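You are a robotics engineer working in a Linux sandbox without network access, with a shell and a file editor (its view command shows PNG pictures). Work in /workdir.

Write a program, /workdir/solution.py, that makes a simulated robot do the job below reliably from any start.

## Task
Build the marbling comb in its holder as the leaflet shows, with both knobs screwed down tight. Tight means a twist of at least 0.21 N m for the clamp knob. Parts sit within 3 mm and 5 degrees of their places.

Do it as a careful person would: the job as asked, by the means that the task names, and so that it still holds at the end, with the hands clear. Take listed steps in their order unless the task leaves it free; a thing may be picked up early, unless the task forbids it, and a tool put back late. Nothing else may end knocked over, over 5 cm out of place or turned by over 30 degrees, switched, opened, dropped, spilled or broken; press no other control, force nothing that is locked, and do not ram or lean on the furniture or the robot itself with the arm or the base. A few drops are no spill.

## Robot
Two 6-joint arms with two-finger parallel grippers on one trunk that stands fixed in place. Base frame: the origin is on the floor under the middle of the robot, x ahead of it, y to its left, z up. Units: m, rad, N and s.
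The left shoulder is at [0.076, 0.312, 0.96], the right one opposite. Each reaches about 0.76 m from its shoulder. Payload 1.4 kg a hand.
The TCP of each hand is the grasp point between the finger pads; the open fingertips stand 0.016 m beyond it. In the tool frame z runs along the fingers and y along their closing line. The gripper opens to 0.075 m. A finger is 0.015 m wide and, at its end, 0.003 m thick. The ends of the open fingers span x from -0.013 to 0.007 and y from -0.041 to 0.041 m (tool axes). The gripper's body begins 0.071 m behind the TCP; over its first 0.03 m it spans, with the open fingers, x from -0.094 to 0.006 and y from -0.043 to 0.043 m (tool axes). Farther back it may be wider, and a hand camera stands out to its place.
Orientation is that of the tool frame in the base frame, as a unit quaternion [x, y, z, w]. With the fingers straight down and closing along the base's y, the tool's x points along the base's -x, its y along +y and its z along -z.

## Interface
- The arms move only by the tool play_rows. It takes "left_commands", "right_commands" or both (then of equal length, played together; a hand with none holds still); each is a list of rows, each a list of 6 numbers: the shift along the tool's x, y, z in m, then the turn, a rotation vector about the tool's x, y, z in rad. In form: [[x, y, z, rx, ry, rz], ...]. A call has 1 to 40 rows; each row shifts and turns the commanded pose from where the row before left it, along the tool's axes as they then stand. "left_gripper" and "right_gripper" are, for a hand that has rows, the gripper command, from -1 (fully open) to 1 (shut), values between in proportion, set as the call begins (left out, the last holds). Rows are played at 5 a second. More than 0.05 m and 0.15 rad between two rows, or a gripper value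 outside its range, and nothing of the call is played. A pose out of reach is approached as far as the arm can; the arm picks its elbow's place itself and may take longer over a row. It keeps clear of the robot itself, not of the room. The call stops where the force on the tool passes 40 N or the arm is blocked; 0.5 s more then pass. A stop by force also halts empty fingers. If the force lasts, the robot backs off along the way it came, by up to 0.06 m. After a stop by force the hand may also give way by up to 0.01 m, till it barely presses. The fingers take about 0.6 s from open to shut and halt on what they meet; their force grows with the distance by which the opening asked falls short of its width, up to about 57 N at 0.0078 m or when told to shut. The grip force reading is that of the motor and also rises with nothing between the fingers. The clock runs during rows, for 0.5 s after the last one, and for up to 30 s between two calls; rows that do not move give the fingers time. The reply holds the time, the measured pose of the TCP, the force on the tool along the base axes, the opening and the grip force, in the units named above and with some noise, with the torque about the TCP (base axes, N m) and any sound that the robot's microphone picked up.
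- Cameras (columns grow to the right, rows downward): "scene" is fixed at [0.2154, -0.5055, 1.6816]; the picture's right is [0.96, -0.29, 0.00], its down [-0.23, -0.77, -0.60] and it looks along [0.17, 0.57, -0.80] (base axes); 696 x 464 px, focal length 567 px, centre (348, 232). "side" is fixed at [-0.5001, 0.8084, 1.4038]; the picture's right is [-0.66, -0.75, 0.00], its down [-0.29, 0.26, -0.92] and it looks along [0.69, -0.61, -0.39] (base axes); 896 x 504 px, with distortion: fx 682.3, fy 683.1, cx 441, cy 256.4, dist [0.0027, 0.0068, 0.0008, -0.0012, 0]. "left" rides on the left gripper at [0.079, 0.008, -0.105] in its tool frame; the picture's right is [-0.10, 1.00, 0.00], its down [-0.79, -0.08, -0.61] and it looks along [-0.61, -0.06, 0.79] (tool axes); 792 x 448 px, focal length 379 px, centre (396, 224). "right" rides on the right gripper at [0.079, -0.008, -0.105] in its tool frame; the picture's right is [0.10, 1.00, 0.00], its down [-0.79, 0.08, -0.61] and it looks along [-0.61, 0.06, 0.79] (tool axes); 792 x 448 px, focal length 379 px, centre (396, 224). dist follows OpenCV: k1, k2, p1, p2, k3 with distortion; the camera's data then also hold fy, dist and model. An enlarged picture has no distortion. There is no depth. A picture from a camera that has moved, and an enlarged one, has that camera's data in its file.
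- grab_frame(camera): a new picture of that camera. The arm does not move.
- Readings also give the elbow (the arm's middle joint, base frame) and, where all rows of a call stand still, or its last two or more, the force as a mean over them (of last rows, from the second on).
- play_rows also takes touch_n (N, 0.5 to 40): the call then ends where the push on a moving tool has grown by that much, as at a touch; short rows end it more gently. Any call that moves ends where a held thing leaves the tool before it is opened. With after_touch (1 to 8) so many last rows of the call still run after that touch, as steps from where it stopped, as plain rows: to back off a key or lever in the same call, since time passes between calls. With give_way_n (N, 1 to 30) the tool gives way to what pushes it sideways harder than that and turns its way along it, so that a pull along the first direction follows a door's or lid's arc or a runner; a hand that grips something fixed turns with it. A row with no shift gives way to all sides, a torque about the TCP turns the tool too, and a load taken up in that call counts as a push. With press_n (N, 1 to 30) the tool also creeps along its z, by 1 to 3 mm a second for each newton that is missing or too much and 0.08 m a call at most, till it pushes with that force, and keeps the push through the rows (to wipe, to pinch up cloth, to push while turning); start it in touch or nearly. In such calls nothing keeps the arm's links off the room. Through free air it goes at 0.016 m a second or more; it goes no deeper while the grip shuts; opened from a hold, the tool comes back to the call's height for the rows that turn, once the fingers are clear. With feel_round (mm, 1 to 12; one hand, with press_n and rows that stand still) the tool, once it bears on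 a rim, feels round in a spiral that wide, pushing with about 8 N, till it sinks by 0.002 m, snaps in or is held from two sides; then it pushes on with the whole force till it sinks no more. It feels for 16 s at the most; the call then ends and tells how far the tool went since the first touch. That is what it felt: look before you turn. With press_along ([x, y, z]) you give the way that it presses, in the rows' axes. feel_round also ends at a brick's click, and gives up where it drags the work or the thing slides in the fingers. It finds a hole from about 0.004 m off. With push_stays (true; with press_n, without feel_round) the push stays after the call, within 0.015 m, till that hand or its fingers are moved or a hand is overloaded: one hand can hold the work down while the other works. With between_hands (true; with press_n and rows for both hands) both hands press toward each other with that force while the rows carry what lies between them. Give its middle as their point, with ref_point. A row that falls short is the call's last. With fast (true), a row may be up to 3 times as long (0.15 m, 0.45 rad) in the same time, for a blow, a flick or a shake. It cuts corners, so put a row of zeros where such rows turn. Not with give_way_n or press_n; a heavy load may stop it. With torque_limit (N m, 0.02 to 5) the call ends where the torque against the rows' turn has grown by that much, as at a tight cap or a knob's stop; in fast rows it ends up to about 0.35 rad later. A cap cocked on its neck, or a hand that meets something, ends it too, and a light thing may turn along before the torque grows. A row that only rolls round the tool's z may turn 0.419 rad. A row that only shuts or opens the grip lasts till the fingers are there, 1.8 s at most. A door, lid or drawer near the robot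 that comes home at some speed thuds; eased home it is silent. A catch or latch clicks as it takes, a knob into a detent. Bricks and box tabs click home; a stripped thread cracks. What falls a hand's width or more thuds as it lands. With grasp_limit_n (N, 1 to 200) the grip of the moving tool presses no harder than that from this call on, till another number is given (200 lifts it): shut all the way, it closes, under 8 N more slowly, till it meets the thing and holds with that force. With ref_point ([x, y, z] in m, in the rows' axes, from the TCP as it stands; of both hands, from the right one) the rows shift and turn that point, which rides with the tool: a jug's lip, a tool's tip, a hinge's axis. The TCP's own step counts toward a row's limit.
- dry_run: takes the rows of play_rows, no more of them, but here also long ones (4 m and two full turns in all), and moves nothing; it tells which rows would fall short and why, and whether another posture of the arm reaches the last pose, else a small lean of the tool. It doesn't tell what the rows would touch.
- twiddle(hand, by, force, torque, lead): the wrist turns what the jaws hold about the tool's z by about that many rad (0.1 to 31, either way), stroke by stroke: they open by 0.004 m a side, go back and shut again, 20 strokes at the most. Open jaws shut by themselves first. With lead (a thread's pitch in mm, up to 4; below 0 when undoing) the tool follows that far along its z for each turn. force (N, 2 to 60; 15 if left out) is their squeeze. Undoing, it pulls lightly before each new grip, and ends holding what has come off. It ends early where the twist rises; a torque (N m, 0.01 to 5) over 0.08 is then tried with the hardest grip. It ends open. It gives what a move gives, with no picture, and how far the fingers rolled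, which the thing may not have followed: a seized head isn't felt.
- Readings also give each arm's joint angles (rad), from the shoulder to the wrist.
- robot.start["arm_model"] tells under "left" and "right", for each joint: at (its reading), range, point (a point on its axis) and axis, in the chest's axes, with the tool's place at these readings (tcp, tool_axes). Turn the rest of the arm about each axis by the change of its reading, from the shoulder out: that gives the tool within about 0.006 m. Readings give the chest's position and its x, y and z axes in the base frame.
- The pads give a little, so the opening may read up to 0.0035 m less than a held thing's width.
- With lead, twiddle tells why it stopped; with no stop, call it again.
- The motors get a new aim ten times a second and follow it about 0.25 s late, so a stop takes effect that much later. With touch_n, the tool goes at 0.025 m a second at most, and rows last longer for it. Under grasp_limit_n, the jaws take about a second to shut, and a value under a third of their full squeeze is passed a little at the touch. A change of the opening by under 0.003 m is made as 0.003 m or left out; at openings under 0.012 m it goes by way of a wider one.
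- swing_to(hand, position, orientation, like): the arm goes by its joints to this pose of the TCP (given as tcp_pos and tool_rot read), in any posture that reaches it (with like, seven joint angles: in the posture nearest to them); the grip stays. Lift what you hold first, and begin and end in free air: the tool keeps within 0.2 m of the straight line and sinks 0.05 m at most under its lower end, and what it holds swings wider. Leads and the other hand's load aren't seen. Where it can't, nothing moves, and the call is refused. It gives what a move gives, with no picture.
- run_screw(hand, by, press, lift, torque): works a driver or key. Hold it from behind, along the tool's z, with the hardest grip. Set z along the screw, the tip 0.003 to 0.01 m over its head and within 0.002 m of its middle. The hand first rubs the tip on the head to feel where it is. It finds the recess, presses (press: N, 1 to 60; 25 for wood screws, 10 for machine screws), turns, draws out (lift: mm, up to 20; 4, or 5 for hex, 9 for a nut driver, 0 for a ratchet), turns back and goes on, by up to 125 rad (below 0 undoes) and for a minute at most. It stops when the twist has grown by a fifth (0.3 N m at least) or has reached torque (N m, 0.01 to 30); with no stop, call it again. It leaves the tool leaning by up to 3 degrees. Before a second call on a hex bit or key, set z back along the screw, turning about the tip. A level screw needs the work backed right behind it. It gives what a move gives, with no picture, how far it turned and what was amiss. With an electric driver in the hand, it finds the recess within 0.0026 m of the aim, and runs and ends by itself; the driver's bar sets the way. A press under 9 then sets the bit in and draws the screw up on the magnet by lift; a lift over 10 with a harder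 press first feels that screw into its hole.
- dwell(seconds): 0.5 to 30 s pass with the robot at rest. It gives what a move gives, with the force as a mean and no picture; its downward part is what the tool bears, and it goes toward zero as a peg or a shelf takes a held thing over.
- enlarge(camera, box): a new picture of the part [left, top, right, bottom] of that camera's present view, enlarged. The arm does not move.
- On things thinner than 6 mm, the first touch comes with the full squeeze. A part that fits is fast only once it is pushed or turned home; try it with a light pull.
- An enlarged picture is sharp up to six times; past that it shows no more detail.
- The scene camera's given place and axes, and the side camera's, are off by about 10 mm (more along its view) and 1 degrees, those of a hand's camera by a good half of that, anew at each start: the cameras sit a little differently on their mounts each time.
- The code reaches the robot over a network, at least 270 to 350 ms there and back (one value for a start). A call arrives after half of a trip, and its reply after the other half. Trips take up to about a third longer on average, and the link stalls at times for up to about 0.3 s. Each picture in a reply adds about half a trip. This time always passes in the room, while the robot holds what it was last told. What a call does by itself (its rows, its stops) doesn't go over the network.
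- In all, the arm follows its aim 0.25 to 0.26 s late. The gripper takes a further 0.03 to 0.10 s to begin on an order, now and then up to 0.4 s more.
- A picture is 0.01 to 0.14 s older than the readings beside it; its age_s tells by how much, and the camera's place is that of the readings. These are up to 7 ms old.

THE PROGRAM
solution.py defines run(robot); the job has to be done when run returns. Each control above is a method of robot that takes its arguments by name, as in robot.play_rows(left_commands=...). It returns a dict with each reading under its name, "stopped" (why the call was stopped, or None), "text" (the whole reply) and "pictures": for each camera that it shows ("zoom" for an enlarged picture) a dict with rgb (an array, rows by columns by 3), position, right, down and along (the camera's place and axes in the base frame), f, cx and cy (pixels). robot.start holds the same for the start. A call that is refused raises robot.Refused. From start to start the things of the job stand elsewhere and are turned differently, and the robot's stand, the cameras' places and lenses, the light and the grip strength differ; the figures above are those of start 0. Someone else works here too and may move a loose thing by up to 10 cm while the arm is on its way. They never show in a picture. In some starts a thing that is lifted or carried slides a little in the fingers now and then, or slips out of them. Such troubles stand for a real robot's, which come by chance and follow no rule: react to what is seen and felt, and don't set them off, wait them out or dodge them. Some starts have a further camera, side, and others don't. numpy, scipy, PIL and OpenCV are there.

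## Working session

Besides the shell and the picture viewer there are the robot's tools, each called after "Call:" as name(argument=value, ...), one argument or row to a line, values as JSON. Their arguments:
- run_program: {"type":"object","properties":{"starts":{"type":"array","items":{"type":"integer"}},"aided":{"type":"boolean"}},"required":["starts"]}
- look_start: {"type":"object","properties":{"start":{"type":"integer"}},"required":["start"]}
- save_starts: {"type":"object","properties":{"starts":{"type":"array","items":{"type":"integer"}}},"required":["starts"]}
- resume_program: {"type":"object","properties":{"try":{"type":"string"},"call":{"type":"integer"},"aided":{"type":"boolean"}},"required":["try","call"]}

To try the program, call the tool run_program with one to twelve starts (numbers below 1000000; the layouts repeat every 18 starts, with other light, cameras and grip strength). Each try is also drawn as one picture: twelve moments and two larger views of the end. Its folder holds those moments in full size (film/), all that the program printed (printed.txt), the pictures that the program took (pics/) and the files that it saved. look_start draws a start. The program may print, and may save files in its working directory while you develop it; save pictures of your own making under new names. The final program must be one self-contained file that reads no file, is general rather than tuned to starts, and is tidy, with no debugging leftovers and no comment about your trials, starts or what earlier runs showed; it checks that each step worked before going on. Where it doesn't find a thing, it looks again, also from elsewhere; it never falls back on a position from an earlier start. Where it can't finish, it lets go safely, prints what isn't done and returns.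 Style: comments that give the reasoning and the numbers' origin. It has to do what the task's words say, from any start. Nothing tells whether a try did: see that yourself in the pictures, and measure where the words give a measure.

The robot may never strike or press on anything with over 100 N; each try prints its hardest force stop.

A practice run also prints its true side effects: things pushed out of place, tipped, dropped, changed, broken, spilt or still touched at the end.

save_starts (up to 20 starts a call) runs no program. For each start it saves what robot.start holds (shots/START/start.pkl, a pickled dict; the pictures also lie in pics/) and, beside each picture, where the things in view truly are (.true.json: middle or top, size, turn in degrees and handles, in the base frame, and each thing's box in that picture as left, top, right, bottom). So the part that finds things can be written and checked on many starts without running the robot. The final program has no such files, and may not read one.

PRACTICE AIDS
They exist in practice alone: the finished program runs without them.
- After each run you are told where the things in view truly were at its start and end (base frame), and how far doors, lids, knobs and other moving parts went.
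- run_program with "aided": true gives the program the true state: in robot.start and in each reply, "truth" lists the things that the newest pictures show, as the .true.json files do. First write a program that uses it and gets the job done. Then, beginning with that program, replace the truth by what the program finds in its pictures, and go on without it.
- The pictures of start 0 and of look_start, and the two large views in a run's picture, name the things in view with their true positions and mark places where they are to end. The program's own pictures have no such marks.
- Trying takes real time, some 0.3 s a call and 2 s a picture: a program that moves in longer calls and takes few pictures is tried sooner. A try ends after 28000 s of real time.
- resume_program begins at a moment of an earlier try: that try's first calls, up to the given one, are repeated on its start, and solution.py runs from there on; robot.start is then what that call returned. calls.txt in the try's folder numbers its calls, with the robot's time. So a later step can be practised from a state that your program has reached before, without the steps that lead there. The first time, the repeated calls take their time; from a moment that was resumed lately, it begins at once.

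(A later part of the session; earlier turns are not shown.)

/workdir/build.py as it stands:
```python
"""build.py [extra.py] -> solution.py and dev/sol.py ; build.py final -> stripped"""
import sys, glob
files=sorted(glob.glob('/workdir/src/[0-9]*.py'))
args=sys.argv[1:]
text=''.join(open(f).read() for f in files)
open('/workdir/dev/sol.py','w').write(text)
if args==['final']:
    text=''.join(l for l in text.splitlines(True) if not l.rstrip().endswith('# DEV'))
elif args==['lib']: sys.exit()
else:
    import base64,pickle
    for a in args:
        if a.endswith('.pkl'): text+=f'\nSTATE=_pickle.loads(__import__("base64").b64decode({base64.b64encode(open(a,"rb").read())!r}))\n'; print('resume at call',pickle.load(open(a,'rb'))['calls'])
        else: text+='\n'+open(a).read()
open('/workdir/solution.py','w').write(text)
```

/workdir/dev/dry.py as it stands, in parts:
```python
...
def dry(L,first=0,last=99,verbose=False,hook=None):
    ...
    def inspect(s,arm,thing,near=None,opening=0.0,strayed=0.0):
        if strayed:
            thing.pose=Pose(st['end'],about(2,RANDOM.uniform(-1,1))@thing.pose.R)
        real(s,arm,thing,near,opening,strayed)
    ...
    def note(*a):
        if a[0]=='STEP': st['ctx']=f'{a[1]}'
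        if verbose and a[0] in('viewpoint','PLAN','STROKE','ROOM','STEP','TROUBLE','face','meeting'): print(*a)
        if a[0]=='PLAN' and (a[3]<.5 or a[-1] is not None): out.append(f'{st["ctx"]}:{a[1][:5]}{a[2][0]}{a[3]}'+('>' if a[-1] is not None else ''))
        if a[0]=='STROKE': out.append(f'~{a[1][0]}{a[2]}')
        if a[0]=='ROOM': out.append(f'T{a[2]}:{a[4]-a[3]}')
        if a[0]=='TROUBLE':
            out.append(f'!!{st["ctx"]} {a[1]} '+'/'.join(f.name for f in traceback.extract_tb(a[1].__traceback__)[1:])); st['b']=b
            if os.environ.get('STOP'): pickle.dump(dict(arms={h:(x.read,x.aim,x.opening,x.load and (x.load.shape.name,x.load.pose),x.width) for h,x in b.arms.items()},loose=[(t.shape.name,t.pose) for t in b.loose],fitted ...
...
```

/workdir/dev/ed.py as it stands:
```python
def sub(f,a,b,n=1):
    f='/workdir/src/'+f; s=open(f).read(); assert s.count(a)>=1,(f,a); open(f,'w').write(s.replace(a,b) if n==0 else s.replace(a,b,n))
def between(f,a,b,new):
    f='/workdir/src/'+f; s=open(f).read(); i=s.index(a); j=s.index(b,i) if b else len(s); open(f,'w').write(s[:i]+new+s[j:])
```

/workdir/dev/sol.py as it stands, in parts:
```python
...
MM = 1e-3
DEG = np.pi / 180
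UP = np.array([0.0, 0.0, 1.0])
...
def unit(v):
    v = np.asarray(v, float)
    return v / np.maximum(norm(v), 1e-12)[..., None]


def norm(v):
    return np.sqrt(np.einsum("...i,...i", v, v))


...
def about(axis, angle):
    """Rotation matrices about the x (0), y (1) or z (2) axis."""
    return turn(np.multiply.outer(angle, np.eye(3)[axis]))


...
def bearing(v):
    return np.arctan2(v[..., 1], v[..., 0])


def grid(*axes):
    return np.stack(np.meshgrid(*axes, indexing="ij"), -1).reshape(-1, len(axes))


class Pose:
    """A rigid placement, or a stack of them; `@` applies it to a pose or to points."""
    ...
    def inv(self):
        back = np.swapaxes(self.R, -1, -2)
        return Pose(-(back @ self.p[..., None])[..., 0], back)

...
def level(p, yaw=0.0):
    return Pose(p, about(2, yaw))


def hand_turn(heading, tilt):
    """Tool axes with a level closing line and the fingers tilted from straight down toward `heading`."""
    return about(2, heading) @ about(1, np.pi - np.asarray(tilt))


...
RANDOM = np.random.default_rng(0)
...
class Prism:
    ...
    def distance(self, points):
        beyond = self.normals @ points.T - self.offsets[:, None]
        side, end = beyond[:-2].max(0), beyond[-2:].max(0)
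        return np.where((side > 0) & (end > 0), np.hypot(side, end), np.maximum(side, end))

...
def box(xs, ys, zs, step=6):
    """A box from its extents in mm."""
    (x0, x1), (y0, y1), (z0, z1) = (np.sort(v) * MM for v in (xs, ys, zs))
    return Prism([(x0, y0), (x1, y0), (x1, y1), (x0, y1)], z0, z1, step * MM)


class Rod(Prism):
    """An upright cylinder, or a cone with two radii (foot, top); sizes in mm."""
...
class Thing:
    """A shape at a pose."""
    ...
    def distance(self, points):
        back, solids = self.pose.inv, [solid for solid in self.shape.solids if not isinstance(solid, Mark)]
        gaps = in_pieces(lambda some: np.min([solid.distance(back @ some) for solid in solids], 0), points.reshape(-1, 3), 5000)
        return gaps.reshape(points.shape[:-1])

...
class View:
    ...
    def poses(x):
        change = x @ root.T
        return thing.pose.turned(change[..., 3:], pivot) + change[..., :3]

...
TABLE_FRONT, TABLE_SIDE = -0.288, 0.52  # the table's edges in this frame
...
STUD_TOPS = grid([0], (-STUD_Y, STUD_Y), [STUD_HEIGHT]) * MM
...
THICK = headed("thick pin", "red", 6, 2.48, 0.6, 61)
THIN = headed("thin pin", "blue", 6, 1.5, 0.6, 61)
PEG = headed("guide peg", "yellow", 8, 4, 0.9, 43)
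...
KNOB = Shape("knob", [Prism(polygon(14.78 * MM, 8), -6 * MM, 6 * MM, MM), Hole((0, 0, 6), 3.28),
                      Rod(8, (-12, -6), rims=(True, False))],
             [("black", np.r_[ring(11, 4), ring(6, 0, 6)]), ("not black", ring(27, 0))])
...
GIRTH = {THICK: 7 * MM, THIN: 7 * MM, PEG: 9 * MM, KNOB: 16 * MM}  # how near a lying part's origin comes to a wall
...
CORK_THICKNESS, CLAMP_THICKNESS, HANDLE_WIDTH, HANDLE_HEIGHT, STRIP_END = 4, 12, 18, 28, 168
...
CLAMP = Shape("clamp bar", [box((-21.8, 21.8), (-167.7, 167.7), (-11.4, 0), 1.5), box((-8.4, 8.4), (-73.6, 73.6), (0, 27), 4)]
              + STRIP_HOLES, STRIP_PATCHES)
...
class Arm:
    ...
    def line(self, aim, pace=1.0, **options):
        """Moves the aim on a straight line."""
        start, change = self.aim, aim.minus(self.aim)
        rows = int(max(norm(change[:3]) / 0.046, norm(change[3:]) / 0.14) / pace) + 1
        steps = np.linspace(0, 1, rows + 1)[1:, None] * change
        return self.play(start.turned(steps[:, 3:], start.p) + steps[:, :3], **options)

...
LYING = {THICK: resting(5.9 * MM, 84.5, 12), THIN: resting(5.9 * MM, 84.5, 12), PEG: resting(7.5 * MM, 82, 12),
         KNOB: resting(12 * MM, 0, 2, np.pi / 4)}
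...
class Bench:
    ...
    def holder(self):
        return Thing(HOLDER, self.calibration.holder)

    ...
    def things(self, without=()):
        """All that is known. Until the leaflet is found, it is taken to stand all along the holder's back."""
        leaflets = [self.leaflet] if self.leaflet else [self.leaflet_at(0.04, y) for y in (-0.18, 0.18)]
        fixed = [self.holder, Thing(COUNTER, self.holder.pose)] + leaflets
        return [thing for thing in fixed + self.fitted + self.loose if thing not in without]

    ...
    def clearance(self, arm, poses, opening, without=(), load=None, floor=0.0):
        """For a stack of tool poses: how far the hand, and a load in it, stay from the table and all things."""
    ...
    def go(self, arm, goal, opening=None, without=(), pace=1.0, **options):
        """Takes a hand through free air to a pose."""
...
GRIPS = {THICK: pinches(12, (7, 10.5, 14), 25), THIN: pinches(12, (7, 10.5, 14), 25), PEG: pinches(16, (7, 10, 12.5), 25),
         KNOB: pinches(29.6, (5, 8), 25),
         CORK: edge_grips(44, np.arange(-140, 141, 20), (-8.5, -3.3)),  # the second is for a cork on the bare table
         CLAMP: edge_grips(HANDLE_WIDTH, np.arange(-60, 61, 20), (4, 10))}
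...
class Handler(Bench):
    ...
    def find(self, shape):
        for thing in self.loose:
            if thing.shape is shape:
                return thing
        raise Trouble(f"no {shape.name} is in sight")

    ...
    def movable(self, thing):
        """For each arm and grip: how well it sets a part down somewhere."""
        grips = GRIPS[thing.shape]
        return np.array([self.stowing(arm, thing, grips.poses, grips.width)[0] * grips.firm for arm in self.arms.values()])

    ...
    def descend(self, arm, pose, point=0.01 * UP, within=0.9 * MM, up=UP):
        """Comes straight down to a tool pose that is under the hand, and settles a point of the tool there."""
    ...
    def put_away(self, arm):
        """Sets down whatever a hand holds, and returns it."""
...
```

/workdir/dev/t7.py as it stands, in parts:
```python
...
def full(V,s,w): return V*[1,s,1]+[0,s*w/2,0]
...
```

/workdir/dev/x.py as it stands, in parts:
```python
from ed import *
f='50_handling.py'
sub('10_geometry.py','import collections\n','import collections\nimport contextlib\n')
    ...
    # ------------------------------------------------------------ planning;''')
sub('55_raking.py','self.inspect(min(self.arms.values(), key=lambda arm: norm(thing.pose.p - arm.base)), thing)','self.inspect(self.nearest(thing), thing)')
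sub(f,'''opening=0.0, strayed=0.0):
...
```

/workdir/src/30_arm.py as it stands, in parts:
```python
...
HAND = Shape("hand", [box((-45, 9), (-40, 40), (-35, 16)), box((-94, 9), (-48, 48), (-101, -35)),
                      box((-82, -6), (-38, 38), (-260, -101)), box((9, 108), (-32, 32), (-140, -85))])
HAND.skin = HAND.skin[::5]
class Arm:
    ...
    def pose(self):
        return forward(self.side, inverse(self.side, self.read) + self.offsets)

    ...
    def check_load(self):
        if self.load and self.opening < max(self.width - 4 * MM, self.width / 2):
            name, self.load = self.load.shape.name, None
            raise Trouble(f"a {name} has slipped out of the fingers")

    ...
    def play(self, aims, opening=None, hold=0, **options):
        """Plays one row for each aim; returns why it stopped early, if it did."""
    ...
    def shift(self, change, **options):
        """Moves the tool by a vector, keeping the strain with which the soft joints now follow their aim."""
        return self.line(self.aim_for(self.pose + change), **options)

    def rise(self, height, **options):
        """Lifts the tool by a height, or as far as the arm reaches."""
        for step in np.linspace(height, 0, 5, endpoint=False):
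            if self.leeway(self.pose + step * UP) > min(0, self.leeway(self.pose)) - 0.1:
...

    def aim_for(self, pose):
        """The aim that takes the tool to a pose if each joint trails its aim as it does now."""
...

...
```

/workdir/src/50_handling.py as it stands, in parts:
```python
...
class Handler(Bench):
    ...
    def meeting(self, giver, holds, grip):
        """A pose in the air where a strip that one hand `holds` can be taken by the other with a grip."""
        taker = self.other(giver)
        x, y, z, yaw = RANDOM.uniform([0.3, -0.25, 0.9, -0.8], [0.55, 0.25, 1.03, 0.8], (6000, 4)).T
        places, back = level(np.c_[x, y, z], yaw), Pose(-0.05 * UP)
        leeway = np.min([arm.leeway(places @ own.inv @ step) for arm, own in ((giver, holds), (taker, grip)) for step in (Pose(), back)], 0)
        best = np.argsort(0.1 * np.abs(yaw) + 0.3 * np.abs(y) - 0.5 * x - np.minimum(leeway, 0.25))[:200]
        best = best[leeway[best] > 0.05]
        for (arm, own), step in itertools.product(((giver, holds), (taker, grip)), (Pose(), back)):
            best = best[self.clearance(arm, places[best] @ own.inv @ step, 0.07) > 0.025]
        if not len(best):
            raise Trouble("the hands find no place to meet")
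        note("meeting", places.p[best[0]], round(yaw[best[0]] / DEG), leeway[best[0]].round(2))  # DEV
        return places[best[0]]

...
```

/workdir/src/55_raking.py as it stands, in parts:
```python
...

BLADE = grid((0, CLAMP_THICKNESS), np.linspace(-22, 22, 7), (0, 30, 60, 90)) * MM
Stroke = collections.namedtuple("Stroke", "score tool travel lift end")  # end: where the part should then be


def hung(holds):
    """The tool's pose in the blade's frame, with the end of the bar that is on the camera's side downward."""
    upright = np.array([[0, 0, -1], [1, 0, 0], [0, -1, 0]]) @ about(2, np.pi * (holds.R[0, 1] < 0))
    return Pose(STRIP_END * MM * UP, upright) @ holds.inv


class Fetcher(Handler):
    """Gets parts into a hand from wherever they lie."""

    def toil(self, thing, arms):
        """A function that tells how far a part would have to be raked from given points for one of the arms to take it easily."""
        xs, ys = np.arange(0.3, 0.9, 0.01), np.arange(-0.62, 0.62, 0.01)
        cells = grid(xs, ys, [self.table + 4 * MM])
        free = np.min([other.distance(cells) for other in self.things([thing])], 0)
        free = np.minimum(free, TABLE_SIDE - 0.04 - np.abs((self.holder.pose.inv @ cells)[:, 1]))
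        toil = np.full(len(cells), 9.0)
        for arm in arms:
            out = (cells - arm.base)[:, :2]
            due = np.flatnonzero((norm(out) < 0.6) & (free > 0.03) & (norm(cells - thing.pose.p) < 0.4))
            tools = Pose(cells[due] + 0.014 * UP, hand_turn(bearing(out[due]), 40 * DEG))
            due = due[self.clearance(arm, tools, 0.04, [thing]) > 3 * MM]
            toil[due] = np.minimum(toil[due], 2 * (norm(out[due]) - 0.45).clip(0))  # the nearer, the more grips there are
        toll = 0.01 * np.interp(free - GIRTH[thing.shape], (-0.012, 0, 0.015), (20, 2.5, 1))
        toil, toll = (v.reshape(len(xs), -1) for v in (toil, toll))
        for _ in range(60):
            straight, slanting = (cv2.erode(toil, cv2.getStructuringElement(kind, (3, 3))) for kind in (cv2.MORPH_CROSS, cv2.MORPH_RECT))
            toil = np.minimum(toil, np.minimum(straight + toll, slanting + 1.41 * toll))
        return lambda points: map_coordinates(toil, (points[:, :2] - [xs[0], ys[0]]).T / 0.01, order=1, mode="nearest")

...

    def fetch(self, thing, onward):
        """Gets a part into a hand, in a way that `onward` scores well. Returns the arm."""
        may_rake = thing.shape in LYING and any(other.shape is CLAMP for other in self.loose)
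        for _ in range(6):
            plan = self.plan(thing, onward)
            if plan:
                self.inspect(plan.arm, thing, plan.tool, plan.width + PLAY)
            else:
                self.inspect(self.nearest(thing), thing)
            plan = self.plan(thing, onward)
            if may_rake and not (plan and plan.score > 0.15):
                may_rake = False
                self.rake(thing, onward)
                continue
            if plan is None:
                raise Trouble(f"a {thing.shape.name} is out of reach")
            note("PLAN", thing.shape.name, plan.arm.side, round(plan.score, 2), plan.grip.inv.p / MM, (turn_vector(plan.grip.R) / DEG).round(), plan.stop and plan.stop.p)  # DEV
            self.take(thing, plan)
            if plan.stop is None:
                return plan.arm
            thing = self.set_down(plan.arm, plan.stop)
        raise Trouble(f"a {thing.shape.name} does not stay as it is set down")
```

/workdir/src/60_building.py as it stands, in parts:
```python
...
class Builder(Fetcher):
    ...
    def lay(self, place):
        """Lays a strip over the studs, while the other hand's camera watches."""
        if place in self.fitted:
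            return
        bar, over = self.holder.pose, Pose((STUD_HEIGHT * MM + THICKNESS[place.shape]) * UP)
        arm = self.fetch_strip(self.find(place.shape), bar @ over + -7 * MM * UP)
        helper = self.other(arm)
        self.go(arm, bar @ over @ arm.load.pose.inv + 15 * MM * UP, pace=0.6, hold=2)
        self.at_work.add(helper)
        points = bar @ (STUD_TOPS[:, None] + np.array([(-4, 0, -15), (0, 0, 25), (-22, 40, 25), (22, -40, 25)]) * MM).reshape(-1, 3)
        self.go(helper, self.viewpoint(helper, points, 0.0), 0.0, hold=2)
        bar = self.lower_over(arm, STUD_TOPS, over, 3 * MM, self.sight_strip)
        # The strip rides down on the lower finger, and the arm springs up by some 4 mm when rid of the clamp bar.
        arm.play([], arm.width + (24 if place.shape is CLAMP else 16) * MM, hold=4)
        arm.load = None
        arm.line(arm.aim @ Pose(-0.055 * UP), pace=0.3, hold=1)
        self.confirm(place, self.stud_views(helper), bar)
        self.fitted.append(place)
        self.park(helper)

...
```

View /workdir/v/k.png

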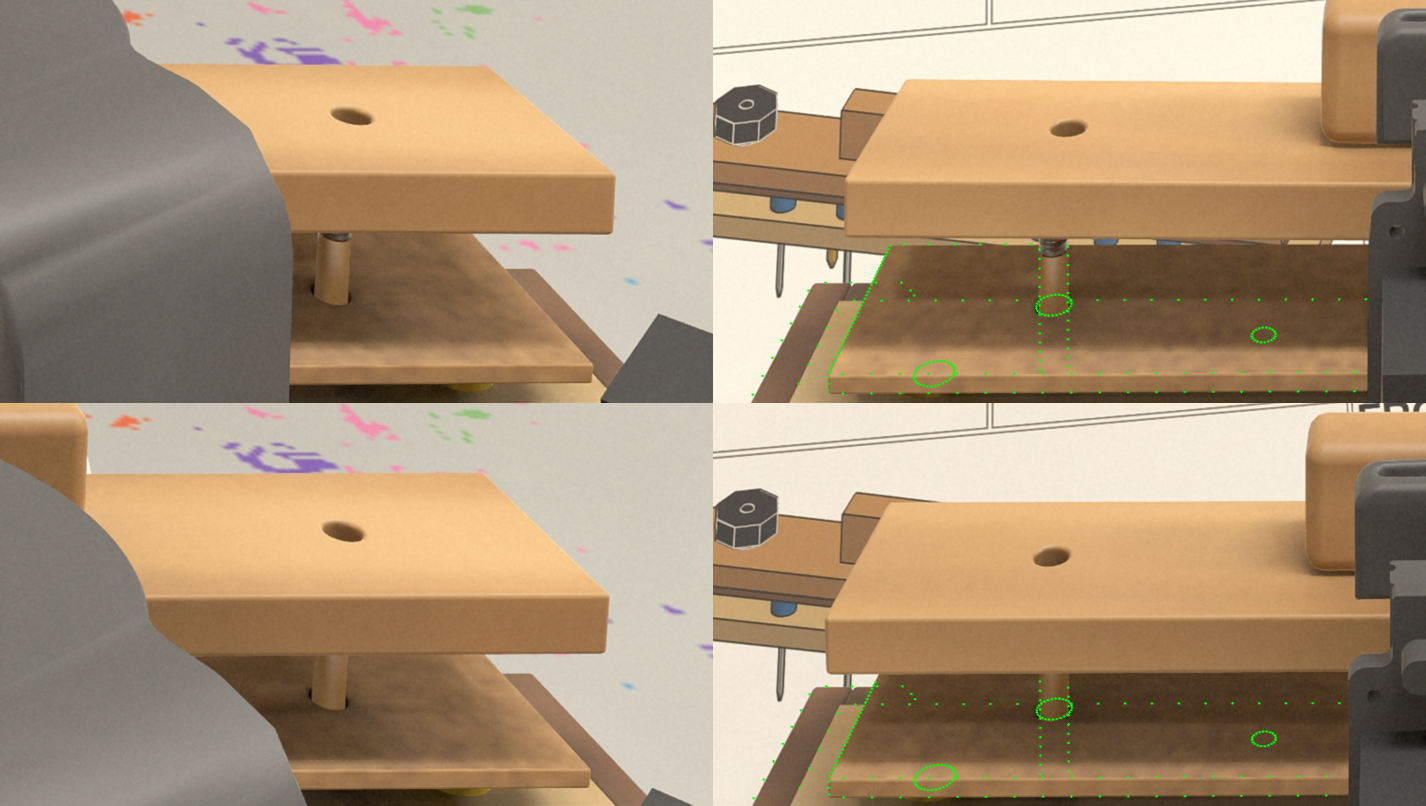

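```bash
cd /workdir/dev; cat > p1.py <<'EOF'
from ed import *
sub('30_arm.py','box((-82, -6), (-38, 38), (-260, -101))','Rod(39, (-260, -101), (-44, 0))')
sub('60_building.py','''        points = bar @ (STUD_TOPS[:, None] + np.array([(-4, 0, -15), (0, 0, 25), (-22, 40, 25), (22, -40, 25)]) * MM).reshape(-1, 3)
''','''        shown = np.array([(-4, 0, -8), (-4, 0, -18), (-27, 0, -45), (0, 0, 30), (-22, 40, 30), (22, -40, 30)])  # stud, bar and strip
        points = bar @ (STUD_TOPS[:, None] + shown * MM).reshape(-1, 3)
''')
between('55_raking.py','BLADE = grid','def hung(','''BLADE = grid((0, CLAMP_THICKNESS), np.linspace(-22, 22, 7), (0, 30, 60, 90)) * MM
BLADE_HEIGHTS = {THICK: (4, 7), THIN: (4, 7), PEG: (4, 7), KNOB: (5, 13)}  # mm: it must meet a head about its middle
CHANGE_OF_HANDS = 0.3  # as much toil as raking so many metres
CELLS_X, CELLS_Y = np.arange(0.3, 0.9, 0.01), np.arange(-0.62, 0.62, 0.01)  # of charts over the table
Stroke = collections.namedtuple("Stroke", "score tool path lift end")  # path: the tool's shifts; end: where the part should get to


def read_off(chart, points):
    cells = (points[..., :2] - [CELLS_X[0], CELLS_Y[0]]) / 0.01
    return map_coordinates(chart.reshape(len(CELLS_X), -1), np.moveaxis(cells, -1, 0), order=1, mode="nearest")


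def slide(free, points):
    """Parts that are pushed into something slide along it. `free` charts how far they are from touching."""
    outward = unit(np.stack([read_off(free, points + d) - read_off(free, points - d) for d in 2 * MM * np.eye(3)], -1))
    return points - outward * np.minimum(read_off(free, points), 0)[..., None]


''')
between('55_raking.py','    def toil(','    def fetch(','''    def toil(self, thing, takers):
        """Charts the room that a part has, and for each arm how far it must rake it till one of the takers gets it easily.

        A part moves square to the blade, and an arm can't turn the blade every way: some places are dead ends.
        """
        cells, girth = grid(CELLS_X, CELLS_Y, [self.table + 4 * MM]), GIRTH[thing.shape]
        others = [other for other in self.things([thing]) if other.shape is not CLAMP]
        free, *higher = (np.min([other.distance(cells + (z - 4) * MM * UP) for other in others], 0)
                         for z in (4, BLADE_HEIGHTS[thing.shape][1], 65))
        free = np.minimum(free, TABLE_SIDE - 0.04 - np.abs((self.holder.pose.inv @ cells)[:, 1])) - girth
        near, toil = np.flatnonzero((free > -0.015) & (norm(cells - thing.pose.p) < 0.4)), np.full(len(cells), 2.0)
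        for arm in takers:
            out = (cells - arm.base)[:, :2]
            due = near[(norm(out[near]) < 0.6) & (free[near] + girth > 0.03)]
            tools = Pose(cells[due] + 0.014 * UP, hand_turn(bearing(out[due]), 40 * DEG))
            due = due[self.clearance(arm, tools, 0.04, [thing]) > 3 * MM]
            toil[due] = np.minimum(toil[due], 2 * (norm(out[due]) - 0.45).clip(0))  # the nearer, the more grips there are
        starts, ends, costs = slide(free, cells[near]), [], []
        for yaw, pushing in grid(np.arange(-120, 121, 10) * DEG, (0, 1)):
            behind = level(starts, yaw + np.pi * pushing)  # its x points from the part to the blade
            ends.append(slide(free, starts - 0.01 * behind.R[..., 0]))
            room = [read_off(np.min(higher, 0), behind @ grid((girth, girth + 0.02), y + np.linspace(-0.022, 0.022, 5), [0])).min(-1)
                    for y in (-0.013, 0, 0.013)]
            able = (np.max(room, 0) > 3 * MM) & (norm(ends[-1] - starts) > 8 * MM)  # pushed more squarely into a wall, it jams
            tools = Pose(behind @ np.array([girth + CLAMP_THICKNESS * MM * pushing, 0, 0]) + 0.22 * UP, hand_turn(yaw, 90 * DEG))
            cost = 0.01 * (1 + pushing / 2) * np.interp(free[near], (0, 0.015), (1.5, 1))
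            costs.append([np.where(able & (arm.leeway(tools) > 0.1), cost, 2) for arm in self.arms.values()])
        toils, ends, costs = np.array([toil, toil]), np.array(ends), np.swapaxes(costs, 0, 1)
        for _ in range(60):
            for toil, cost in zip(toils, costs):
                toil[near] = np.minimum(toil[near], (cost + read_off(toil, ends)).min(0))
            toils = np.minimum(toils, toils[::-1] + CHANGE_OF_HANDS)
        return free, dict(zip(self.arms.values(), toils))

    def stroke(self, arm, holds, thing, free, toil, count=40000):
        """The best of many random strokes, with either face of the blade, or None."""
        (low, high), start = BLADE_HEIGHTS[thing.shape], np.r_[thing.pose.p[:2], self.table]
        yaw, lean, roll, aside, height, gap, length = RANDOM.uniform(
            [-2.1, -0.2, -0.16, -0.015, low * MM, 0.008, 0.015], [2.1, 0.1, 0.16, 0.015, high * MM, 0.03, 0.11], (count, 7)).T
        pushing = RANDOM.random(count) < 0.25
        way = about(2, yaw + np.pi * ~pushing)[..., 0]
        touch = start - way * (GIRTH[thing.shape] + gap)[:, None] + np.outer(height, UP)
        blades = level(touch, yaw) @ Pose(R=about(1, lean) @ about(0, roll)) @ Pose(np.c_[-CLAMP_THICKNESS * MM * pushing, aside, 0 * aside])
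        tools, track_ = blades @ hung(holds), [np.tile(slide(free, start[None]), (count, 1))]
        for _ in range(8):
            track_.append(slide(free, track_[-1] + way * length[:, None] / 8))
        paths, ends = np.swapaxes(np.array(track_) - track_[0] + way * gap[:, None], 0, 1), track_[-1]
        leeway = np.minimum(arm.leeway(tools), arm.leeway(tools + paths[:, -1]))
        # Any stroke has some worth, as it turns a part that lies awkwardly.
        worth = (read_off(toil, start[None]) - read_off(toil, ends) + 0.01).clip(0) * (leeway / 0.15).clip(0, 1)
        worth *= (1 - 1200 * aside ** 2 - 6 * roll ** 2 - 2 * lean ** 2) * (norm(np.diff(paths, axis=1)).min(1) > 0.1 * length)
        due = np.argsort(-worth)[:min(4000, np.sum(worth > 0))]
        points, others = blades[due] @ BLADE, [other for other in self.things([thing]) if other.shape is not CLAMP]
        gaps = np.minimum(points[..., 2].min(-1) - self.table + MM, thing.distance(points).min(-1) - 2 * MM)
        for shifts in [0 * paths[due, 0]] + list(np.swapaxes(paths[due, ::2], 0, 1)):
            on = np.flatnonzero(gaps > 3 * MM)
            for other in (other for other in others if other.distance(start[None])[0] < 0.18):
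                gaps[on] = np.minimum(gaps[on], other.distance(points[on] + shifts[on, None]).min(-1))
        worth = worth[due] * ((gaps - 3 * MM) / (4 * MM)).clip(0, 1)
        load, without = Thing(CLAMP, holds), [thing] + [other for other in self.loose if other.shape is CLAMP]
        order = np.argsort(-worth)[:min(500, np.sum(worth > 0))]
        for share in (0, 1):
            order = order[self.clearance(arm, tools[due[order]] + share * paths[due[order], -1], HANDLE_WIDTH * MM, without) > 3 * MM]
        for best in order[:30]:
            tool, path, lifts = tools[due[best]], paths[due[best]], np.array([0.035, 0.06, 0.09, 0.125])
            along = tool + np.r_[0 * path[:1], path[2::3]]
            if self.clearance(arm, along, HANDLE_WIDTH * MM, without, load).min() > 2 * MM:
                # It comes straight down, and goes straight up again, from where it is well clear of all.
                above = along[::3][None] + lifts[:, None, None] * UP
                gaps = np.array([self.clearance(arm, poses, HANDLE_WIDTH * MM, without, load).min() for poses in above])
                gaps = np.minimum(gaps, 0.018) * (arm.leeway(above).min(-1) > 0.02) * np.cumprod(gaps > 2 * MM)
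                if gaps.max() > 0:
                    return Stroke(worth[best], tool, path, lifts[gaps.argmax()], ends[due[best]] + thing.pose.p - start)
        return None

    def raking(self, thing, free, toils):
        """For each arm and grip on the clamp bar: how well it rakes a part. The longer the bar hangs, the better."""
        grips, scores, worths = GRIPS[CLAMP], self.movable(self.find(CLAMP)), {}
        ahead = np.array([read_off(toil, thing.pose.p[None]) for toil in toils.values()])
        note("toil", ahead.ravel().round(2))  # DEV
        for (arm, toil), score in zip(toils.items(), scores):
            for k in np.flatnonzero(score):
                tool = hung(grips.poses[k])
                kind = arm, round(tool.p[2] / 0.02), round(tool.R[2, 2], 1)
                if kind not in worths:
                    stroke = tool.p[2] > 0.16 and self.stroke(arm, grips.poses[k], thing, free, toil, 15000)
                    worths[kind] = min(1, 10 * stroke.score) * (tool.p[2] / 0.23) ** 2 if stroke else 0
                score[k] *= worths[kind]
        return scores * np.exp(8 * (ahead.min() - ahead))

    def rake(self, thing, onward):
        """Rakes a part, stroke by stroke, until it can be taken well or the other arm has to go on."""
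        free, toils = self.toil(thing, [arm for arm, scores in zip(self.arms.values(), onward) if scores.any()])
        arm = self.fetch(self.find(CLAMP), self.raking(thing, free, toils))
        for _ in range(8):
            stroke = self.stroke(arm, arm.load.pose, thing, free, toils[arm])
            if stroke is None:
                break
            blade = hung(arm.load.pose).inv.p
            note("STROKE", arm.side, round(stroke.score, 3), (self.holder.pose.inv @ stroke.tool @ blade / MM + 71 * UP).round(), (stroke.path[-1] / MM).round(), round(bearing(stroke.tool.R[:, 2]) / DEG), stroke.lift, "to", (self.holder.pose.inv @ stroke.end / MM)[:2].round())  # DEV
            self.go(arm, stroke.tool + stroke.lift * UP, hold=1)
            self.descend(arm, stroke.tool, blade, 2 * MM)
            arm.play([arm.aim_for(stroke.tool + shift) for shift in stroke.path], hold=2, touch_n=10)
            note("raked", ((arm.pose @ blade - stroke.tool @ blade - stroke.path[-1]) / MM).round(1))  # DEV
            arm.shift(-6 * MM * unit(stroke.path[0]), hold=1)
            arm.rise(stroke.lift, pace=0.3)
            arm.check_load()
            thing.pose = thing.pose + 0.75 * (stroke.end - thing.pose.p)
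            self.inspect(arm, thing, arm.pose, arm.opening, norm(stroke.end - thing.pose.p) + 0.025)
            plan = self.plan(thing, onward)
            gain = read_off(toils[arm] - toils[self.other(arm)], thing.pose.p[None])[0]
            if plan and plan.score > 0.3 or gain > 0.98 * CHANGE_OF_HANDS:
                break
        self.put_away(arm)

''')
sub('55_raking.py','''        may_rake = thing.shape in LYING and any(other.shape is CLAMP for other in self.loose)
        for _ in range(6):''','''        rakings = 2 * (thing.shape in LYING and any(other.shape is CLAMP for other in self.loose))
        for _ in range(7):''')
sub('55_raking.py','''            if may_rake and not (plan and plan.score > 0.15):
                may_rake = False
''','''            if rakings and not (plan and plan.score > 0.15):
                rakings -= 1
''')
EOF
python p1.py; cd ..; python build.py lib; cd dev
python - <<'EOF'
s=open('dry.py').read()
s=s.replace("thing.pose=Pose(st['end'],about(2,RANDOM.uniform(-1,1))@thing.pose.R)","""for _ in range(50):
                thing.pose=Pose(st['end']+RANDOM.normal(size=3)*[1,1,0]*(.004 if thing.shape is KNOB else .012)*(_<49),about(2,RANDOM.uniform(-1,1))@thing.pose.R)
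                if min(o.distance(thing.pose@thing.shape.skin).min() for o in s.things([thing]))>0: break""")
s=s.replace("'face','meeting')","'face','meeting','toil')")
open('dry.py','w').write(s)
EOF
time F=13 VV=1 STOP=1 python dry.py 13 | cut -c1-250
```

```text
STEP 13 guide peg 0.0 1
viewpoint right 1728 0.79
PLAN guide peg right 0.81 [-9.216  -0.      8.4449] [  -0. -132.   -0.] None
STEP 14 guide peg 27.6 2
viewpoint left 1094 0.95
PLAN guide peg left 0.44 [ 7.1697 -0.     10.2394] [  0. 145.   0.] [0.5397 0.3816 0.7543]
viewpoint left 1812 0.85
PLAN guide peg left 0.81 [-9.5756 -0.      8.0348] [  -0. -130.   -0.] None
STEP 15 cork strip 86.7 6
viewpoint right 1182 0.96
PLAN knob right 0.8 [-4.5886 -0.      6.5532] [  -0. -145.   -0.] None
viewpoint right 834 0.86
toil [0.86 0.56]
viewpoint right 1964 0.57
PLAN clamp bar right 0.61 [ 0.     40.2976 19.5885] [ 122. -122.  -11.] None
STROKE right 0.141 [91.  1. 12.] [ -28. -117.    0.] 60 0.035 to [  55. -130.]
viewpoint right 1028 0.2
STROKE right 0.136 [ 87. -97.  12.] [ -25. -109.    0.] 52 0.09 to [  48. -215.]
viewpoint right 1145 0.45
STROKE right 0.101 [  79. -198.    9.] [-79. -91.   0.] 44 0.035 to [ -16. -296.]
viewpoint right 1470 0.39
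STROKE right 0.089 [  27. -282.   10.] [-59. -74.   0.] 38 0.035 to [ -51. -357.]
viewpoint right 1559 0.52
viewpoint right 1577 0.95
PLAN knob right 0.66 [-3.694  -0.      7.0961] [  -0. -153.   -0.] None
viewpoint right 1711 0.57
PLAN cork strip right 0.82 [ -0.  -80.    6.8] [ 127. -127.   -0.] None
face [-6.  0. -2.] -10 1.0 0.96
meeting [ 0.4686 -0.1862  0.9016] -28 0.13
GAP 0.0 ['fetch_strip', 'hand_over'] 15
GAP -0.3 ['fetch_strip', 'hand_over'] 15
viewpoint right 950 0.49
STEP 16 clamp bar 309.8 57
viewpoint right 1928 0.58
PLAN clamp bar right 0.36 [ -0.  -40.   19.3] [ 127. -127.   -0.] None
face [-2. 30.  8.] 0 1.0 0.42
meeting [ 0.427  -0.1959  0.9182] 1 0.05
GAP -7.7 ['fetch_strip', 'hand_over'] 16
GAP -1.7 ['fetch_strip', 'hand_over'] 16
viewpoint right 927 0.34
GAP -2.9 ['persist', 'lay'] 16
GAP -2.1 ['persist', 'lay'] 16
STEP 17 knob 376.6000000000001 61
viewpoint right 1880 0.94
PLAN knob right 0.92 [-3.6864 -0.      3.378 ] [  -0. -132.   -0.] None
ROOM right 45 -39 57
GAP -0.7 ['screw_on', 'tighten'] 17
GAP -0.7 ['screw_on', 'tighten'] 17
GAP -0.7 ['screw_on', 'tighten'] 17
GAP -2.2 ['screw_on', 'tighten'] 17
GAP -2.0 ['screw_on', 'tighten'] 17
GAP -2.0 ['screw_on', 'tighten'] 17
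STEP 18 knob 444.3000000000002 62
viewpoint right 2027 0.98
PLAN knob right 0.78 [-0.2181 -0.      4.9952] [  -0. -178.   -0.] [ 0.3899 -0.1051  0.7553]
viewpoint left 1631 0.94
PLAN knob left 0.92 [-3.6864 -0.      3.378 ] [  -0. -132.   -0.] None
ROOM left 60 -70 23
GAP -0.7 ['screw_on', 'tighten'] 18
GAP -0.7 ['screw_on', 'tighten'] 18
GAP -0.7 ['screw_on', 'tighten'] 18
GAP -2.2 ['screw_on', 'tighten'] 18
GAP -2.4 ['screw_on', 'tighten'] 18
GAP -2.4 ['screw_on', 'tighten'] 18
13 ok 543s 214c 61v cpu66 14:guidel0.44> ~r0.141 ~r0.136 ~r0.101 ~r0.089 16:clampr0.36 T45:96 18:knobr0.78> T60:93 GAP (-0.0077, ['fetch_strip', 'hand_over'], '16') LEE (0.0, ['park', 'go'], '16')
real	1m6.574s
user	1m6.419s
sys	0m0.264s
```

```bash
cd /workdir/dev; cat > p1.py <<'EOF'
from ed import *
sub('50_handling.py','np.minimum(leeway, 0.25))[:200]','np.minimum(leeway, 0.25))[:800]')
EOF
python p1.py; cd ..; python build.py lib; cd dev; (F=13 ./all.sh dry.py > all13.txt 2>&1 &) ; for s in 55 63 69; do echo == $s; grep -E "^(stroke|twist|over)" ../runs/021_start$s/log.txt | awk '/^twist/{n++} {a[NR]=$0} END{for(i=1;i<=NR;i++) if(a[i]~/^(twist|over)/ || a[i+1]~/^twist/|| a[i+2]~/^twist/) print a[i]}' | sed 's/  */ /g' | cut -c1-120 | head -48; done
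```

```text
== 55
stroke 23 90.0 0.9 29.3 [-5.76 -0.69 2.84] [0.01 0. 0.06] None
stroke 24 40.4 50.6 29.3 [-0.2 -0.4 1.4] [-0.04 0.02 -0.04] stopped in row 8 (right hand): the torque grew by the amount
twist 40.5 1.3 28.9 [-4.87 -2.29 4.64] [0.01 0.08 0.07]
twist 41.8 1.5 28.9 [-3.61 -2.13 5.37] [0.05 0.09 0.14]
twist 43.4 1.4 28.9 [-2.16 -1.06 4.86] [0.02 0.22 0.11]
twist 44.9 1.4 28.9 [-3.31 -1.49 0.41] [ 0.15 -0.02 0.12]
twist 46.3 1.5 28.9 [-4.48 -1.85 5.55] [0.07 0.1 0.1 ]
twist 47.9 1.4 28.9 [-4.78 -2.24 4.61] [0.13 0.03 0.1 ]
twist 49.5 1.3 28.9 [-3.88 -1.81 5.3 ] [0.08 0.13 0.13]
twist 51.0 1.3 28.9 [-5. -2.76 2.43] [0.15 0.03 0.13]
twist 52.7 1.1 28.9 [-6.22 -2.6 2.84] [0.26 0.01 0.14]
twist 53.8 1.5 28.9 [-2.3 -1.34 2.48] [ 0.14 -0.01 0.13]
twist 55.5 1.3 28.9 [-3.96 -1.6 3.59] [0.17 0.07 0.16]
twist 56.8 1.5 28.9 [-3.9 -1.97 3.2 ] [0.2 0.05 0.14]
twist 58.5 1.3 28.9 [-2.85 -1.21 1.89] [ 0.11 -0.01 0.19]
twist 60.0 1.3 28.9 [-4.56 -2.08 3.27] [0.19 0.04 0.17]
twist 61.3 1.5 28.9 [-5.66 -2.67 2.58] [0.29 0.01 0.18]
twist 62.8 1.5 28.9 [-4.33 -2.01 1.91] [ 0.18 -0.01 0.17]
twist 64.5 1.3 28.9 [-4.53 -1.9 3.11] [ 0.18 -0.01 0.15]
twist 66.4 0.9 28.9 [-5.44 -2.21 3.75] [0.26 0.01 0.17]
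twist 67.5 1.3 28.9 [-4.41 -2.13 1.95] [0.2 0.01 0.15]
twist 69.2 1.1 28.9 [-4.03 -1.7 3.27] [0.26 0.02 0.18]
twist 70.3 1.5 28.9 [-4.91 -2.01 2.06] [0.21 0.02 0.15]
twist 71.8 1.5 28.9 [-3.46 -1.35 2.98] [0.31 0.04 0.3 ]
twist 73.3 1.5 28.9 [-4.29 -1.83 1.11] [ 0.12 -0.01 0.16]
twist 74.5 1.8 28.9 [-3.81 -2.41 1.06] [0.18 0.01 0.16]
twist 76.2 1.6 28.9 [-3.08 -1.35 2.17] [0.21 0.01 0.19]
twist 77.5 1.8 28.9 [-3.52 -1.8 1.53] [ 0.18 -0.03 0.28]
twist 79.3 1.5 28.9 [-5.49 -2.98 1.83] [0.28 0.03 0.24]
twist 80.5 1.8 28.9 [-3.72 -1.92 0.07] [ 0.1 -0.03 0.16]
twist 82.1 1.7 28.9 [-3.79 -2.12 0.52] [ 0.08 -0.02 0.2 ]
twist 83.3 2.0 28.9 [-4.31 -2.26 1.06] [0.12 0. 0.19]
twist 85.1 1.7 28.9 [-2.77 -1.28 2.15] [0.19 0.01 0.23]
twist 86.3 2.0 28.9 [-2.35 -1.17 0.07] [ 0.06 -0.01 0.29]
twist 87.6 2.2 28.9 [-3.16 -1.28 0.39] [ 0.13 -0.03 0.25]
twist 89.3 2.0 28.9 [-1.04 -0.45 0.98] [0.03 0.03 0.24]
stroke 25 0.1 91.6 29.6 [-3.3 -0.5 -0.1] [-0.02 -0.02 -0.08] stopped in row 3 (right hand): the torque grew by the amoun
twist 0.5 1.0 29.1 [ 2.15 -0.34 1.2 ] [-0.12 0.12 0.16]
twist 0.9 2.0 29.1 [ 0.59 -0.37 0.61] [ 0. -0.05 0.22]
twist 2.2 2.2 29.1 [ 2.12 -0.19 0.8 ] [-0.07 -0.08 0.31]
twist 3.7 2.2 29.1 [ 0.12 -0.77 0.56] [ 0.23 -0.12 0.41]
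twist 5.1 2.3 29.1 [ 1.09 -1.29 0.18] [ 0.12 -0.1 0.32]
twist 6.8 2.2 29.1 [ 1.95 -1.24 0.31] [ 0.2 -0.05 0.33]
twist 7.8 2.6 29.1 [ 0.61 -0.85 1.46] [-0.09 -0.04 0.3 ]
twist 9.5 2.4 29.1 [ 1.22 -0.88 1.14] [-0.05 -0.06 0.3 ]
twist 11.1 2.3 29.1 [ 0.03 -0.92 0.62] [ 0.03 -0.1 0.33]
twist 12.2 2.8 29.1 [ 0.54 -0.95 2.04] [-0.2 -0.08 0.38]
twist 13.6 2.8 29.1 [ 0.48 -1.78 1.7 ] [-0.03 -0.04 0.38]
== 63
stroke 23 90.2 0.4 29.3 [-2.05 -1.46 0.84] [-0.02 -0.07 0.06] None
stroke 24 30.4 60.0 29.3 [-0.5 -0.4 -0.8] [ 0.08 -0.04 -0.01] stopped in row 6 (right hand): the torque grew by the amou
twist 31.3 0.9 29.0 [ 1.32 0.2 -0.46] [ 0.27 -0.15 0.1 ]
twist 32.2 1.4 29.0 [ 2.78 0.8 -0.08] [ 0.18 -0.1 0.1 ]
twist 33.9 1.2 29.0 [ 2.84 0.64 -0.3 ] [ 0.14 -0.09 0.09]
twist 35.4 1.2 29.0 [ 3.06 0.96 -0.76] [ 0.12 -0.18 0.1 ]
twist 36.9 1.2 29.0 [ 4.69 1.76 -1.43] [ 0.1 -0.18 0.1 ]
twist 38.4 1.3 29.0 [ 1.61 0.13 -0.55] [ 0.15 -0.12 0.11]
twist 40.1 1.0 29.0 [ 2.19 0.36 -0.13] [ 0.16 -0.13 0.14]
twist 41.5 1.1 29.0 [1.85 0.19 0.02] [ 0.15 -0.12 0.13]
twist 42.8 1.3 29.0 [ 2.06 0.08 -0.66] [ 0.12 -0.07 0.09]
twist 44.2 1.4 29.0 [ 1.7 -0.18 -1.22] [ 0.15 -0.08 0.14]
twist 46.0 1.1 29.0 [ 1.74 0.03 -1.8 ] [ 0.12 -0.13 0.11]
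twist 47.4 1.3 29.0 [ 2.13 -0.37 -2.31] [ 0.13 -0.14 0.11]
twist 48.7 1.4 29.0 [ 2.38 0.08 -1.48] [ 0.1 -0.06 0.15]
twist 50.1 1.5 29.0 [ 1.14 -0.34 -1.15] [ 0.13 -0.08 0.16]
twist 52.1 1.0 29.0 [ 0.63 -0.81 -0.6 ] [ 0.13 -0.11 0.17]
twist 53.2 1.4 29.0 [1.88 0.04 0.1 ] [-0.01 -0.08 0.12]
twist 54.8 1.3 29.0 [ 2.65 -0.13 -0.25] [ 0.06 -0.05 0.18]
twist 56.1 1.5 29.0 [ 0.84 -1.1 -1.06] [ 0.12 -0.05 0.16]
twist 57.6 1.5 29.0 [ 0.52 -0.98 0.19] [ 0.06 -0.02 0.18]
twist 59.3 1.3 29.0 [ 1.63 -0.59 -0.09] [ 0.04 -0.04 0.2 ]
twist 60.5 1.6 29.0 [ 1.38 -1.04 -0.19] [ 0.06 -0.03 0.18]
twist 62.2 1.4 29.0 [ 0.95 -1.34 -0.3 ] [ 0.06 -0.05 0.18]
twist 63.4 1.7 29.0 [ 2.24 -0.95 -2.81] [ 0.05 -0.16 0.17]
twist 65.4 1.2 29.0 [ 0.96 -1.31 -1.07] [ 0.07 -0.02 0.2 ]
twist 66.7 1.4 29.0 [ 0.44 -1.27 -1.43] [0.06 0.01 0.17]
twist 68.5 1.1 29.0 [-0.26 -2.37 -1.73] [ 0.09 -0.03 0.19]
twist 69.8 1.3 29.0 [ 1.95 -1.12 -1.79] [ 0.03 -0.04 0.19]
twist 71.2 1.4 29.0 [ 1.37 -1.01 -0.58] [0.05 0.03 0.17]
twist 72.3 1.8 29.0 [ 1.36 -1.82 -2.94] [-0.03 -0.1 0.17]
twist 74.1 1.5 29.0 [-1.89 -2.24 -1.16] [ 0.15 -0.06 0.19]
twist 75.6 1.5 29.0 [-0.44 -1.84 -1.66] [ 0.11 -0.09 0.19]
twist 77.1 1.5 29.0 [ 0.69 -1.93 -2.89] [-0.03 -0.08 0.15]
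twist 78.9 1.2 29.0 [-0.89 -3.04 -1.04] [0.21 0. 0.12]
twist 80.2 1.4 29.0 [-0.02 -2.53 -2.51] [ 0.03 -0.13 0.17]
twist 81.8 1.3 29.0 [-1.27 -3.42 -1.08] [ 0.24 -0.04 0.19]
twist 82.8 1.8 29.0 [-0.23 -2.36 -2.09] [ 0.09 -0.11 0.19]
twist 84.3 1.8 29.0 [-1.59 -2.98 -1.41] [ 0.2 -0.08 0.14]
twist 86.3 1.3 29.0 [ 0.09 -1.71 -0.78] [0.2 0.01 0.2 ]
twist 87.4 1.7 29.0 [-1.77 -3.24 -1.08] [ 0.19 -0.06 0.22]
twist 89.3 1.3 29.0 [-0.59 -3.3 -1.12] [ 0.19 -0.09 0.2 ]
stroke 26 90.2 0.4 29.3 [-0.55 -1.41 -0.03] [-0.01 -0.05 0.06] None
stroke 27 0.8 89.7 29.5 [-3.1 -1.7 0.3] [ 0.05 -0.01 -0.14] stopped in row 3 (right hand): the torque grew by the amount
twist 1.1 1.1 29.0 [-0.25 -0.48 -1.87] [ 0.12 -0.01 0.13]
twist 1.8 1.9 29.0 [ 2.65 0.19 -0.75] [-0.08 0.08 0.28]
twist 3.5 1.8 29.0 [ 2.75 -0.76 -1. ] [0.04 0.03 0.42]
twist 4.9 1.8 29.0 [ 1.85 -0.74 -1.14] [0.1 0.04 0.39]
== 69
stroke 23 89.7 0.5 29.4 [-2.96 -1.76 0.86] [ 0.1 -0.08 0.05] None
stroke 24 49.9 40.6 29.4 [0.4 0.3 1. ] [ 0.08 0.06 -0.04] stopped in row 9 (right hand): the torque grew by the amount a
twist 50.3 1.2 29.1 [-1.3 -1.06 0.2 ] [ 0.1 -0.05 0.04]
twist 51.3 1.6 29.1 [-1.63 -1.32 0.12] [ 0.11 -0.06 0.1 ]
twist 52.6 1.9 29.1 [-0.85 -0.61 0.8 ] [ 0.07 -0.03 0.14]
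twist 54.1 1.8 29.1 [-1.99 -1.15 0.27] [ 0.05 -0.12 0.11]
twist 55.6 1.8 29.1 [-0.97 -0.99 -0.26] [ 0.02 -0.03 0.11]
twist 57.1 1.8 29.1 [-1.9 -1.36 0.14] [ 0.09 -0.07 0.13]
twist 58.5 2.0 29.1 [-0.92 -0.59 0.94] [-0.03 -0.07 0.14]
twist 59.9 2.0 29.1 [-0.5 -0.29 1.48] [-0.03 -0.06 0.18]
twist 61.4 2.0 29.1 [-0.53 -0.57 -0.39] [-0.07 -0.05 0.13]
twist 63.0 1.9 29.1 [-2.21 -1.28 0.78] [ 0.01 -0.05 0.15]
twist 64.1 2.3 29.1 [-1.91 -1.04 -0.11] [-0.05 -0.12 0.13]
twist 65.6 2.3 29.1 [-1.38 -0.81 -0.01] [-0.08 -0.06 0.2 ]
twist 67.3 2.1 29.1 [-2.68 -1.35 0.44] [ 0.08 -0.07 0.19]
twist 68.5 2.5 29.1 [-2.29 -0.99 0.1 ] [-0.12 -0.08 0.19]
twist 69.9 2.5 29.1 [-1.22 -1.22 -0.05] [-0.09 -0.11 0.14]
twist 71.7 2.3 29.1 [-2.27 -1.08 0.13] [-0.07 -0.05 0.18]
twist 73.1 2.3 29.1 [-2.4 -1.28 0.18] [-0.06 -0.09 0.23]
twist 74.8 2.2 29.1 [-2.17 -1.63 -0.13] [-0.01 -0.08 0.2 ]
twist 76.2 2.2 29.1 [-1.95 -1.43 0.14] [ 0.04 -0.08 0.21]
twist 77.6 2.3 29.1 [-2.23 -1.16 0.19] [-0.09 -0.1 0.27]
twist 79.0 2.5 29.1 [-1.92 -1.33 0.19] [-0.14 -0.08 0.22]
twist 80.5 2.5 29.1 [-2.47 -1.92 -0.09] [-0.1 -0.07 0.22]
twist 82.0 2.5 29.1 [-2.07 -1.38 0.12] [-0.05 -0.07 0.23]
twist 83.5 2.5 29.1 [-0.77 -1.51 -0.13] [-0.07 -0.07 0.25]
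twist 84.9 2.5 29.1 [-1.68 -1.25 0.05] [-0.04 -0.04 0.31]
twist 86.8 2.2 29.1 [-1.61 -1.87 0.17] [-0.06 -0.08 0.29]
twist 88.1 2.4 29.1 [-2.69 -1.98 -0.06] [ 0. -0.07 0.27]
twist 89.6 2.3 29.1 [-3.37 -2.32 0.11] [-0.02 -0.05 0.29]
stroke 25 -0.1 91.0 29.7 [-3.5 0. -0.2] [ 0.04 0.01 -0.04] stopped in row 3 (right hand): the torque grew by the amount 
twist 0.3 1.1 29.1 [3.03 0.7 0.39] [-0.1 0.06 0.19]
twist 0.9 2.0 29.1 [ 3.59 0.18 -0.05] [-0.08 0.01 0.35]
twist 2.5 1.9 29.1 [2.49 0.09 0.08] [-0.03 0. 0.37]
twist 3.8 2.2 29.1 [ 3.72 -0.13 0.32] [-0.14 0.03 0.43]
twist 5.1 2.4 29.1 [ 3.23 0.3 -0.15] [ 0.01 -0.02 0.37]
twist 6.5 2.4 29.1 [3.52 0.51 0.16] [0.01 0.06 0.4 ]
twist 8.0 2.4 29.1 [ 3.36 -0.06 0.26] [0.03 0. 0.39]
twist 9.7 2.3 29.1 [1.5 0.09 0.18] [ 0.04 -0.08 0.45]
stroke 23 89.7 1.0 29.4 [-2.05 0.18 -0.3 ] [-0.07 0. 0.04] None
stroke 24 89.6 1.4 30.8 [-1.75 -0.55 0.39] [-0.03 0.07 0.17] None
twist 90.2 1.1 30.5 [-2.21 -0.74 -1.68] [-0.15 -0.05 0.18]
stroke 25 0.0 90.8 30.8 [-3.9 1.7 0.6] [-0.1 -0.08 -0.04] stopped in row 3 (left hand): the torque grew by the amount as
twist 0.5 1.1 30.5 [ 0.98 -1.89 1.46] [0.06 0.04 0.14]
twist 1.7 1.3 30.5 [ 1.1 -2.6 1.62] [ 0.12 -0.08 0.22]
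twist 2.8 1.8 30.5 [ 0.56 -1.76 2.55] [-0.11 -0.03 0.16]
twist 4.2 1.9 30.5 [ 0.62 -1.36 2.29] [-0.1 -0.08 0.19]
twist 5.6 1.9 30.5 [-0.5 -1.5 1.78] [-0.02 -0.06 0.21]
```

```bash
cd /workdir/dev; cat > t50.py <<'EOF'
import re,glob,sys,numpy as np,cv2
runs=sys.argv[1]; S=[]
for f in sorted(glob.glob(f'/workdir/runs/{runs}_start*/log.txt')):
    cur=None
    for l in open(f):
        if l.startswith('ROOM'): cur=[]; S.append((f.split('start')[1].split('/')[0]+l.split()[1][0],cur)); base=0; last=0
        if l.startswith(('stroke','twist','over')) and cur is not None:
            v=[float(x) for x in re.findall(r'-?\d+\.?\d*',l)]
            if l.startswith('stroke'): base+=last; last=v[1]; cur.append((base+last,v[9],v[3],0))
            else: last=v[0]; cur.append((base+last,v[8],v[2],1+l.startswith('over')))
W,H=460,230; ims=[]
for n,c in S:
    if len(c)<8: continue
    c=np.array(c); im=np.full((H,W,3),255,np.uint8); x=(c[:,0]-c[-1,0])*1.2+W-20
    for t in (0,.2,.4,.6): cv2.line(im,(0,int(H-30-t*300)),(W,int(H-30-t*300)),(200,200,200))
    for a in range(0,400,45): cv2.line(im,(int(W-20-a*1.2),0),(int(W-20-a*1.2),H),(230,230,230))
    for X,(a,t,o,k) in zip(x,c):
        cv2.circle(im,(int(X),int(H-30-t*300)),3 if k==0 else 2,[(0,0,255),(0,0,0),(255,0,255)][int(k)],-1); cv2.circle(im,(int(X),int(60-(o-28.5)*15)),1,(255,100,0),-1)
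    cv2.putText(im,f'{n} {c[-1,0]:.0f}',(5,15),0,.5,(0,100,0),1); ims.append(cv2.copyMakeBorder(im,1,1,1,1,0))
while len(ims)%3: ims.append(ims[0]*0)
cv2.imwrite('/workdir/v/k.png',np.vstack([np.hstack(ims[i:i+3]) for i in range(0,len(ims),3)]))
EOF
python t50.py '02[01]'; ls ../runs/021_start63 | head -30
```

```text
calls.txt
film
film.png
kept.pkl
log.txt
pics
printed.txt
solution.py
state_done13.pkl
state_done14.pkl
state_done15.pkl
state_done16.pkl
state_done17.pkl
state_near.pkl
state_on0.pkl
state_on1.pkl
state_snug0.pkl
state_survey.pkl
views.pkl
```

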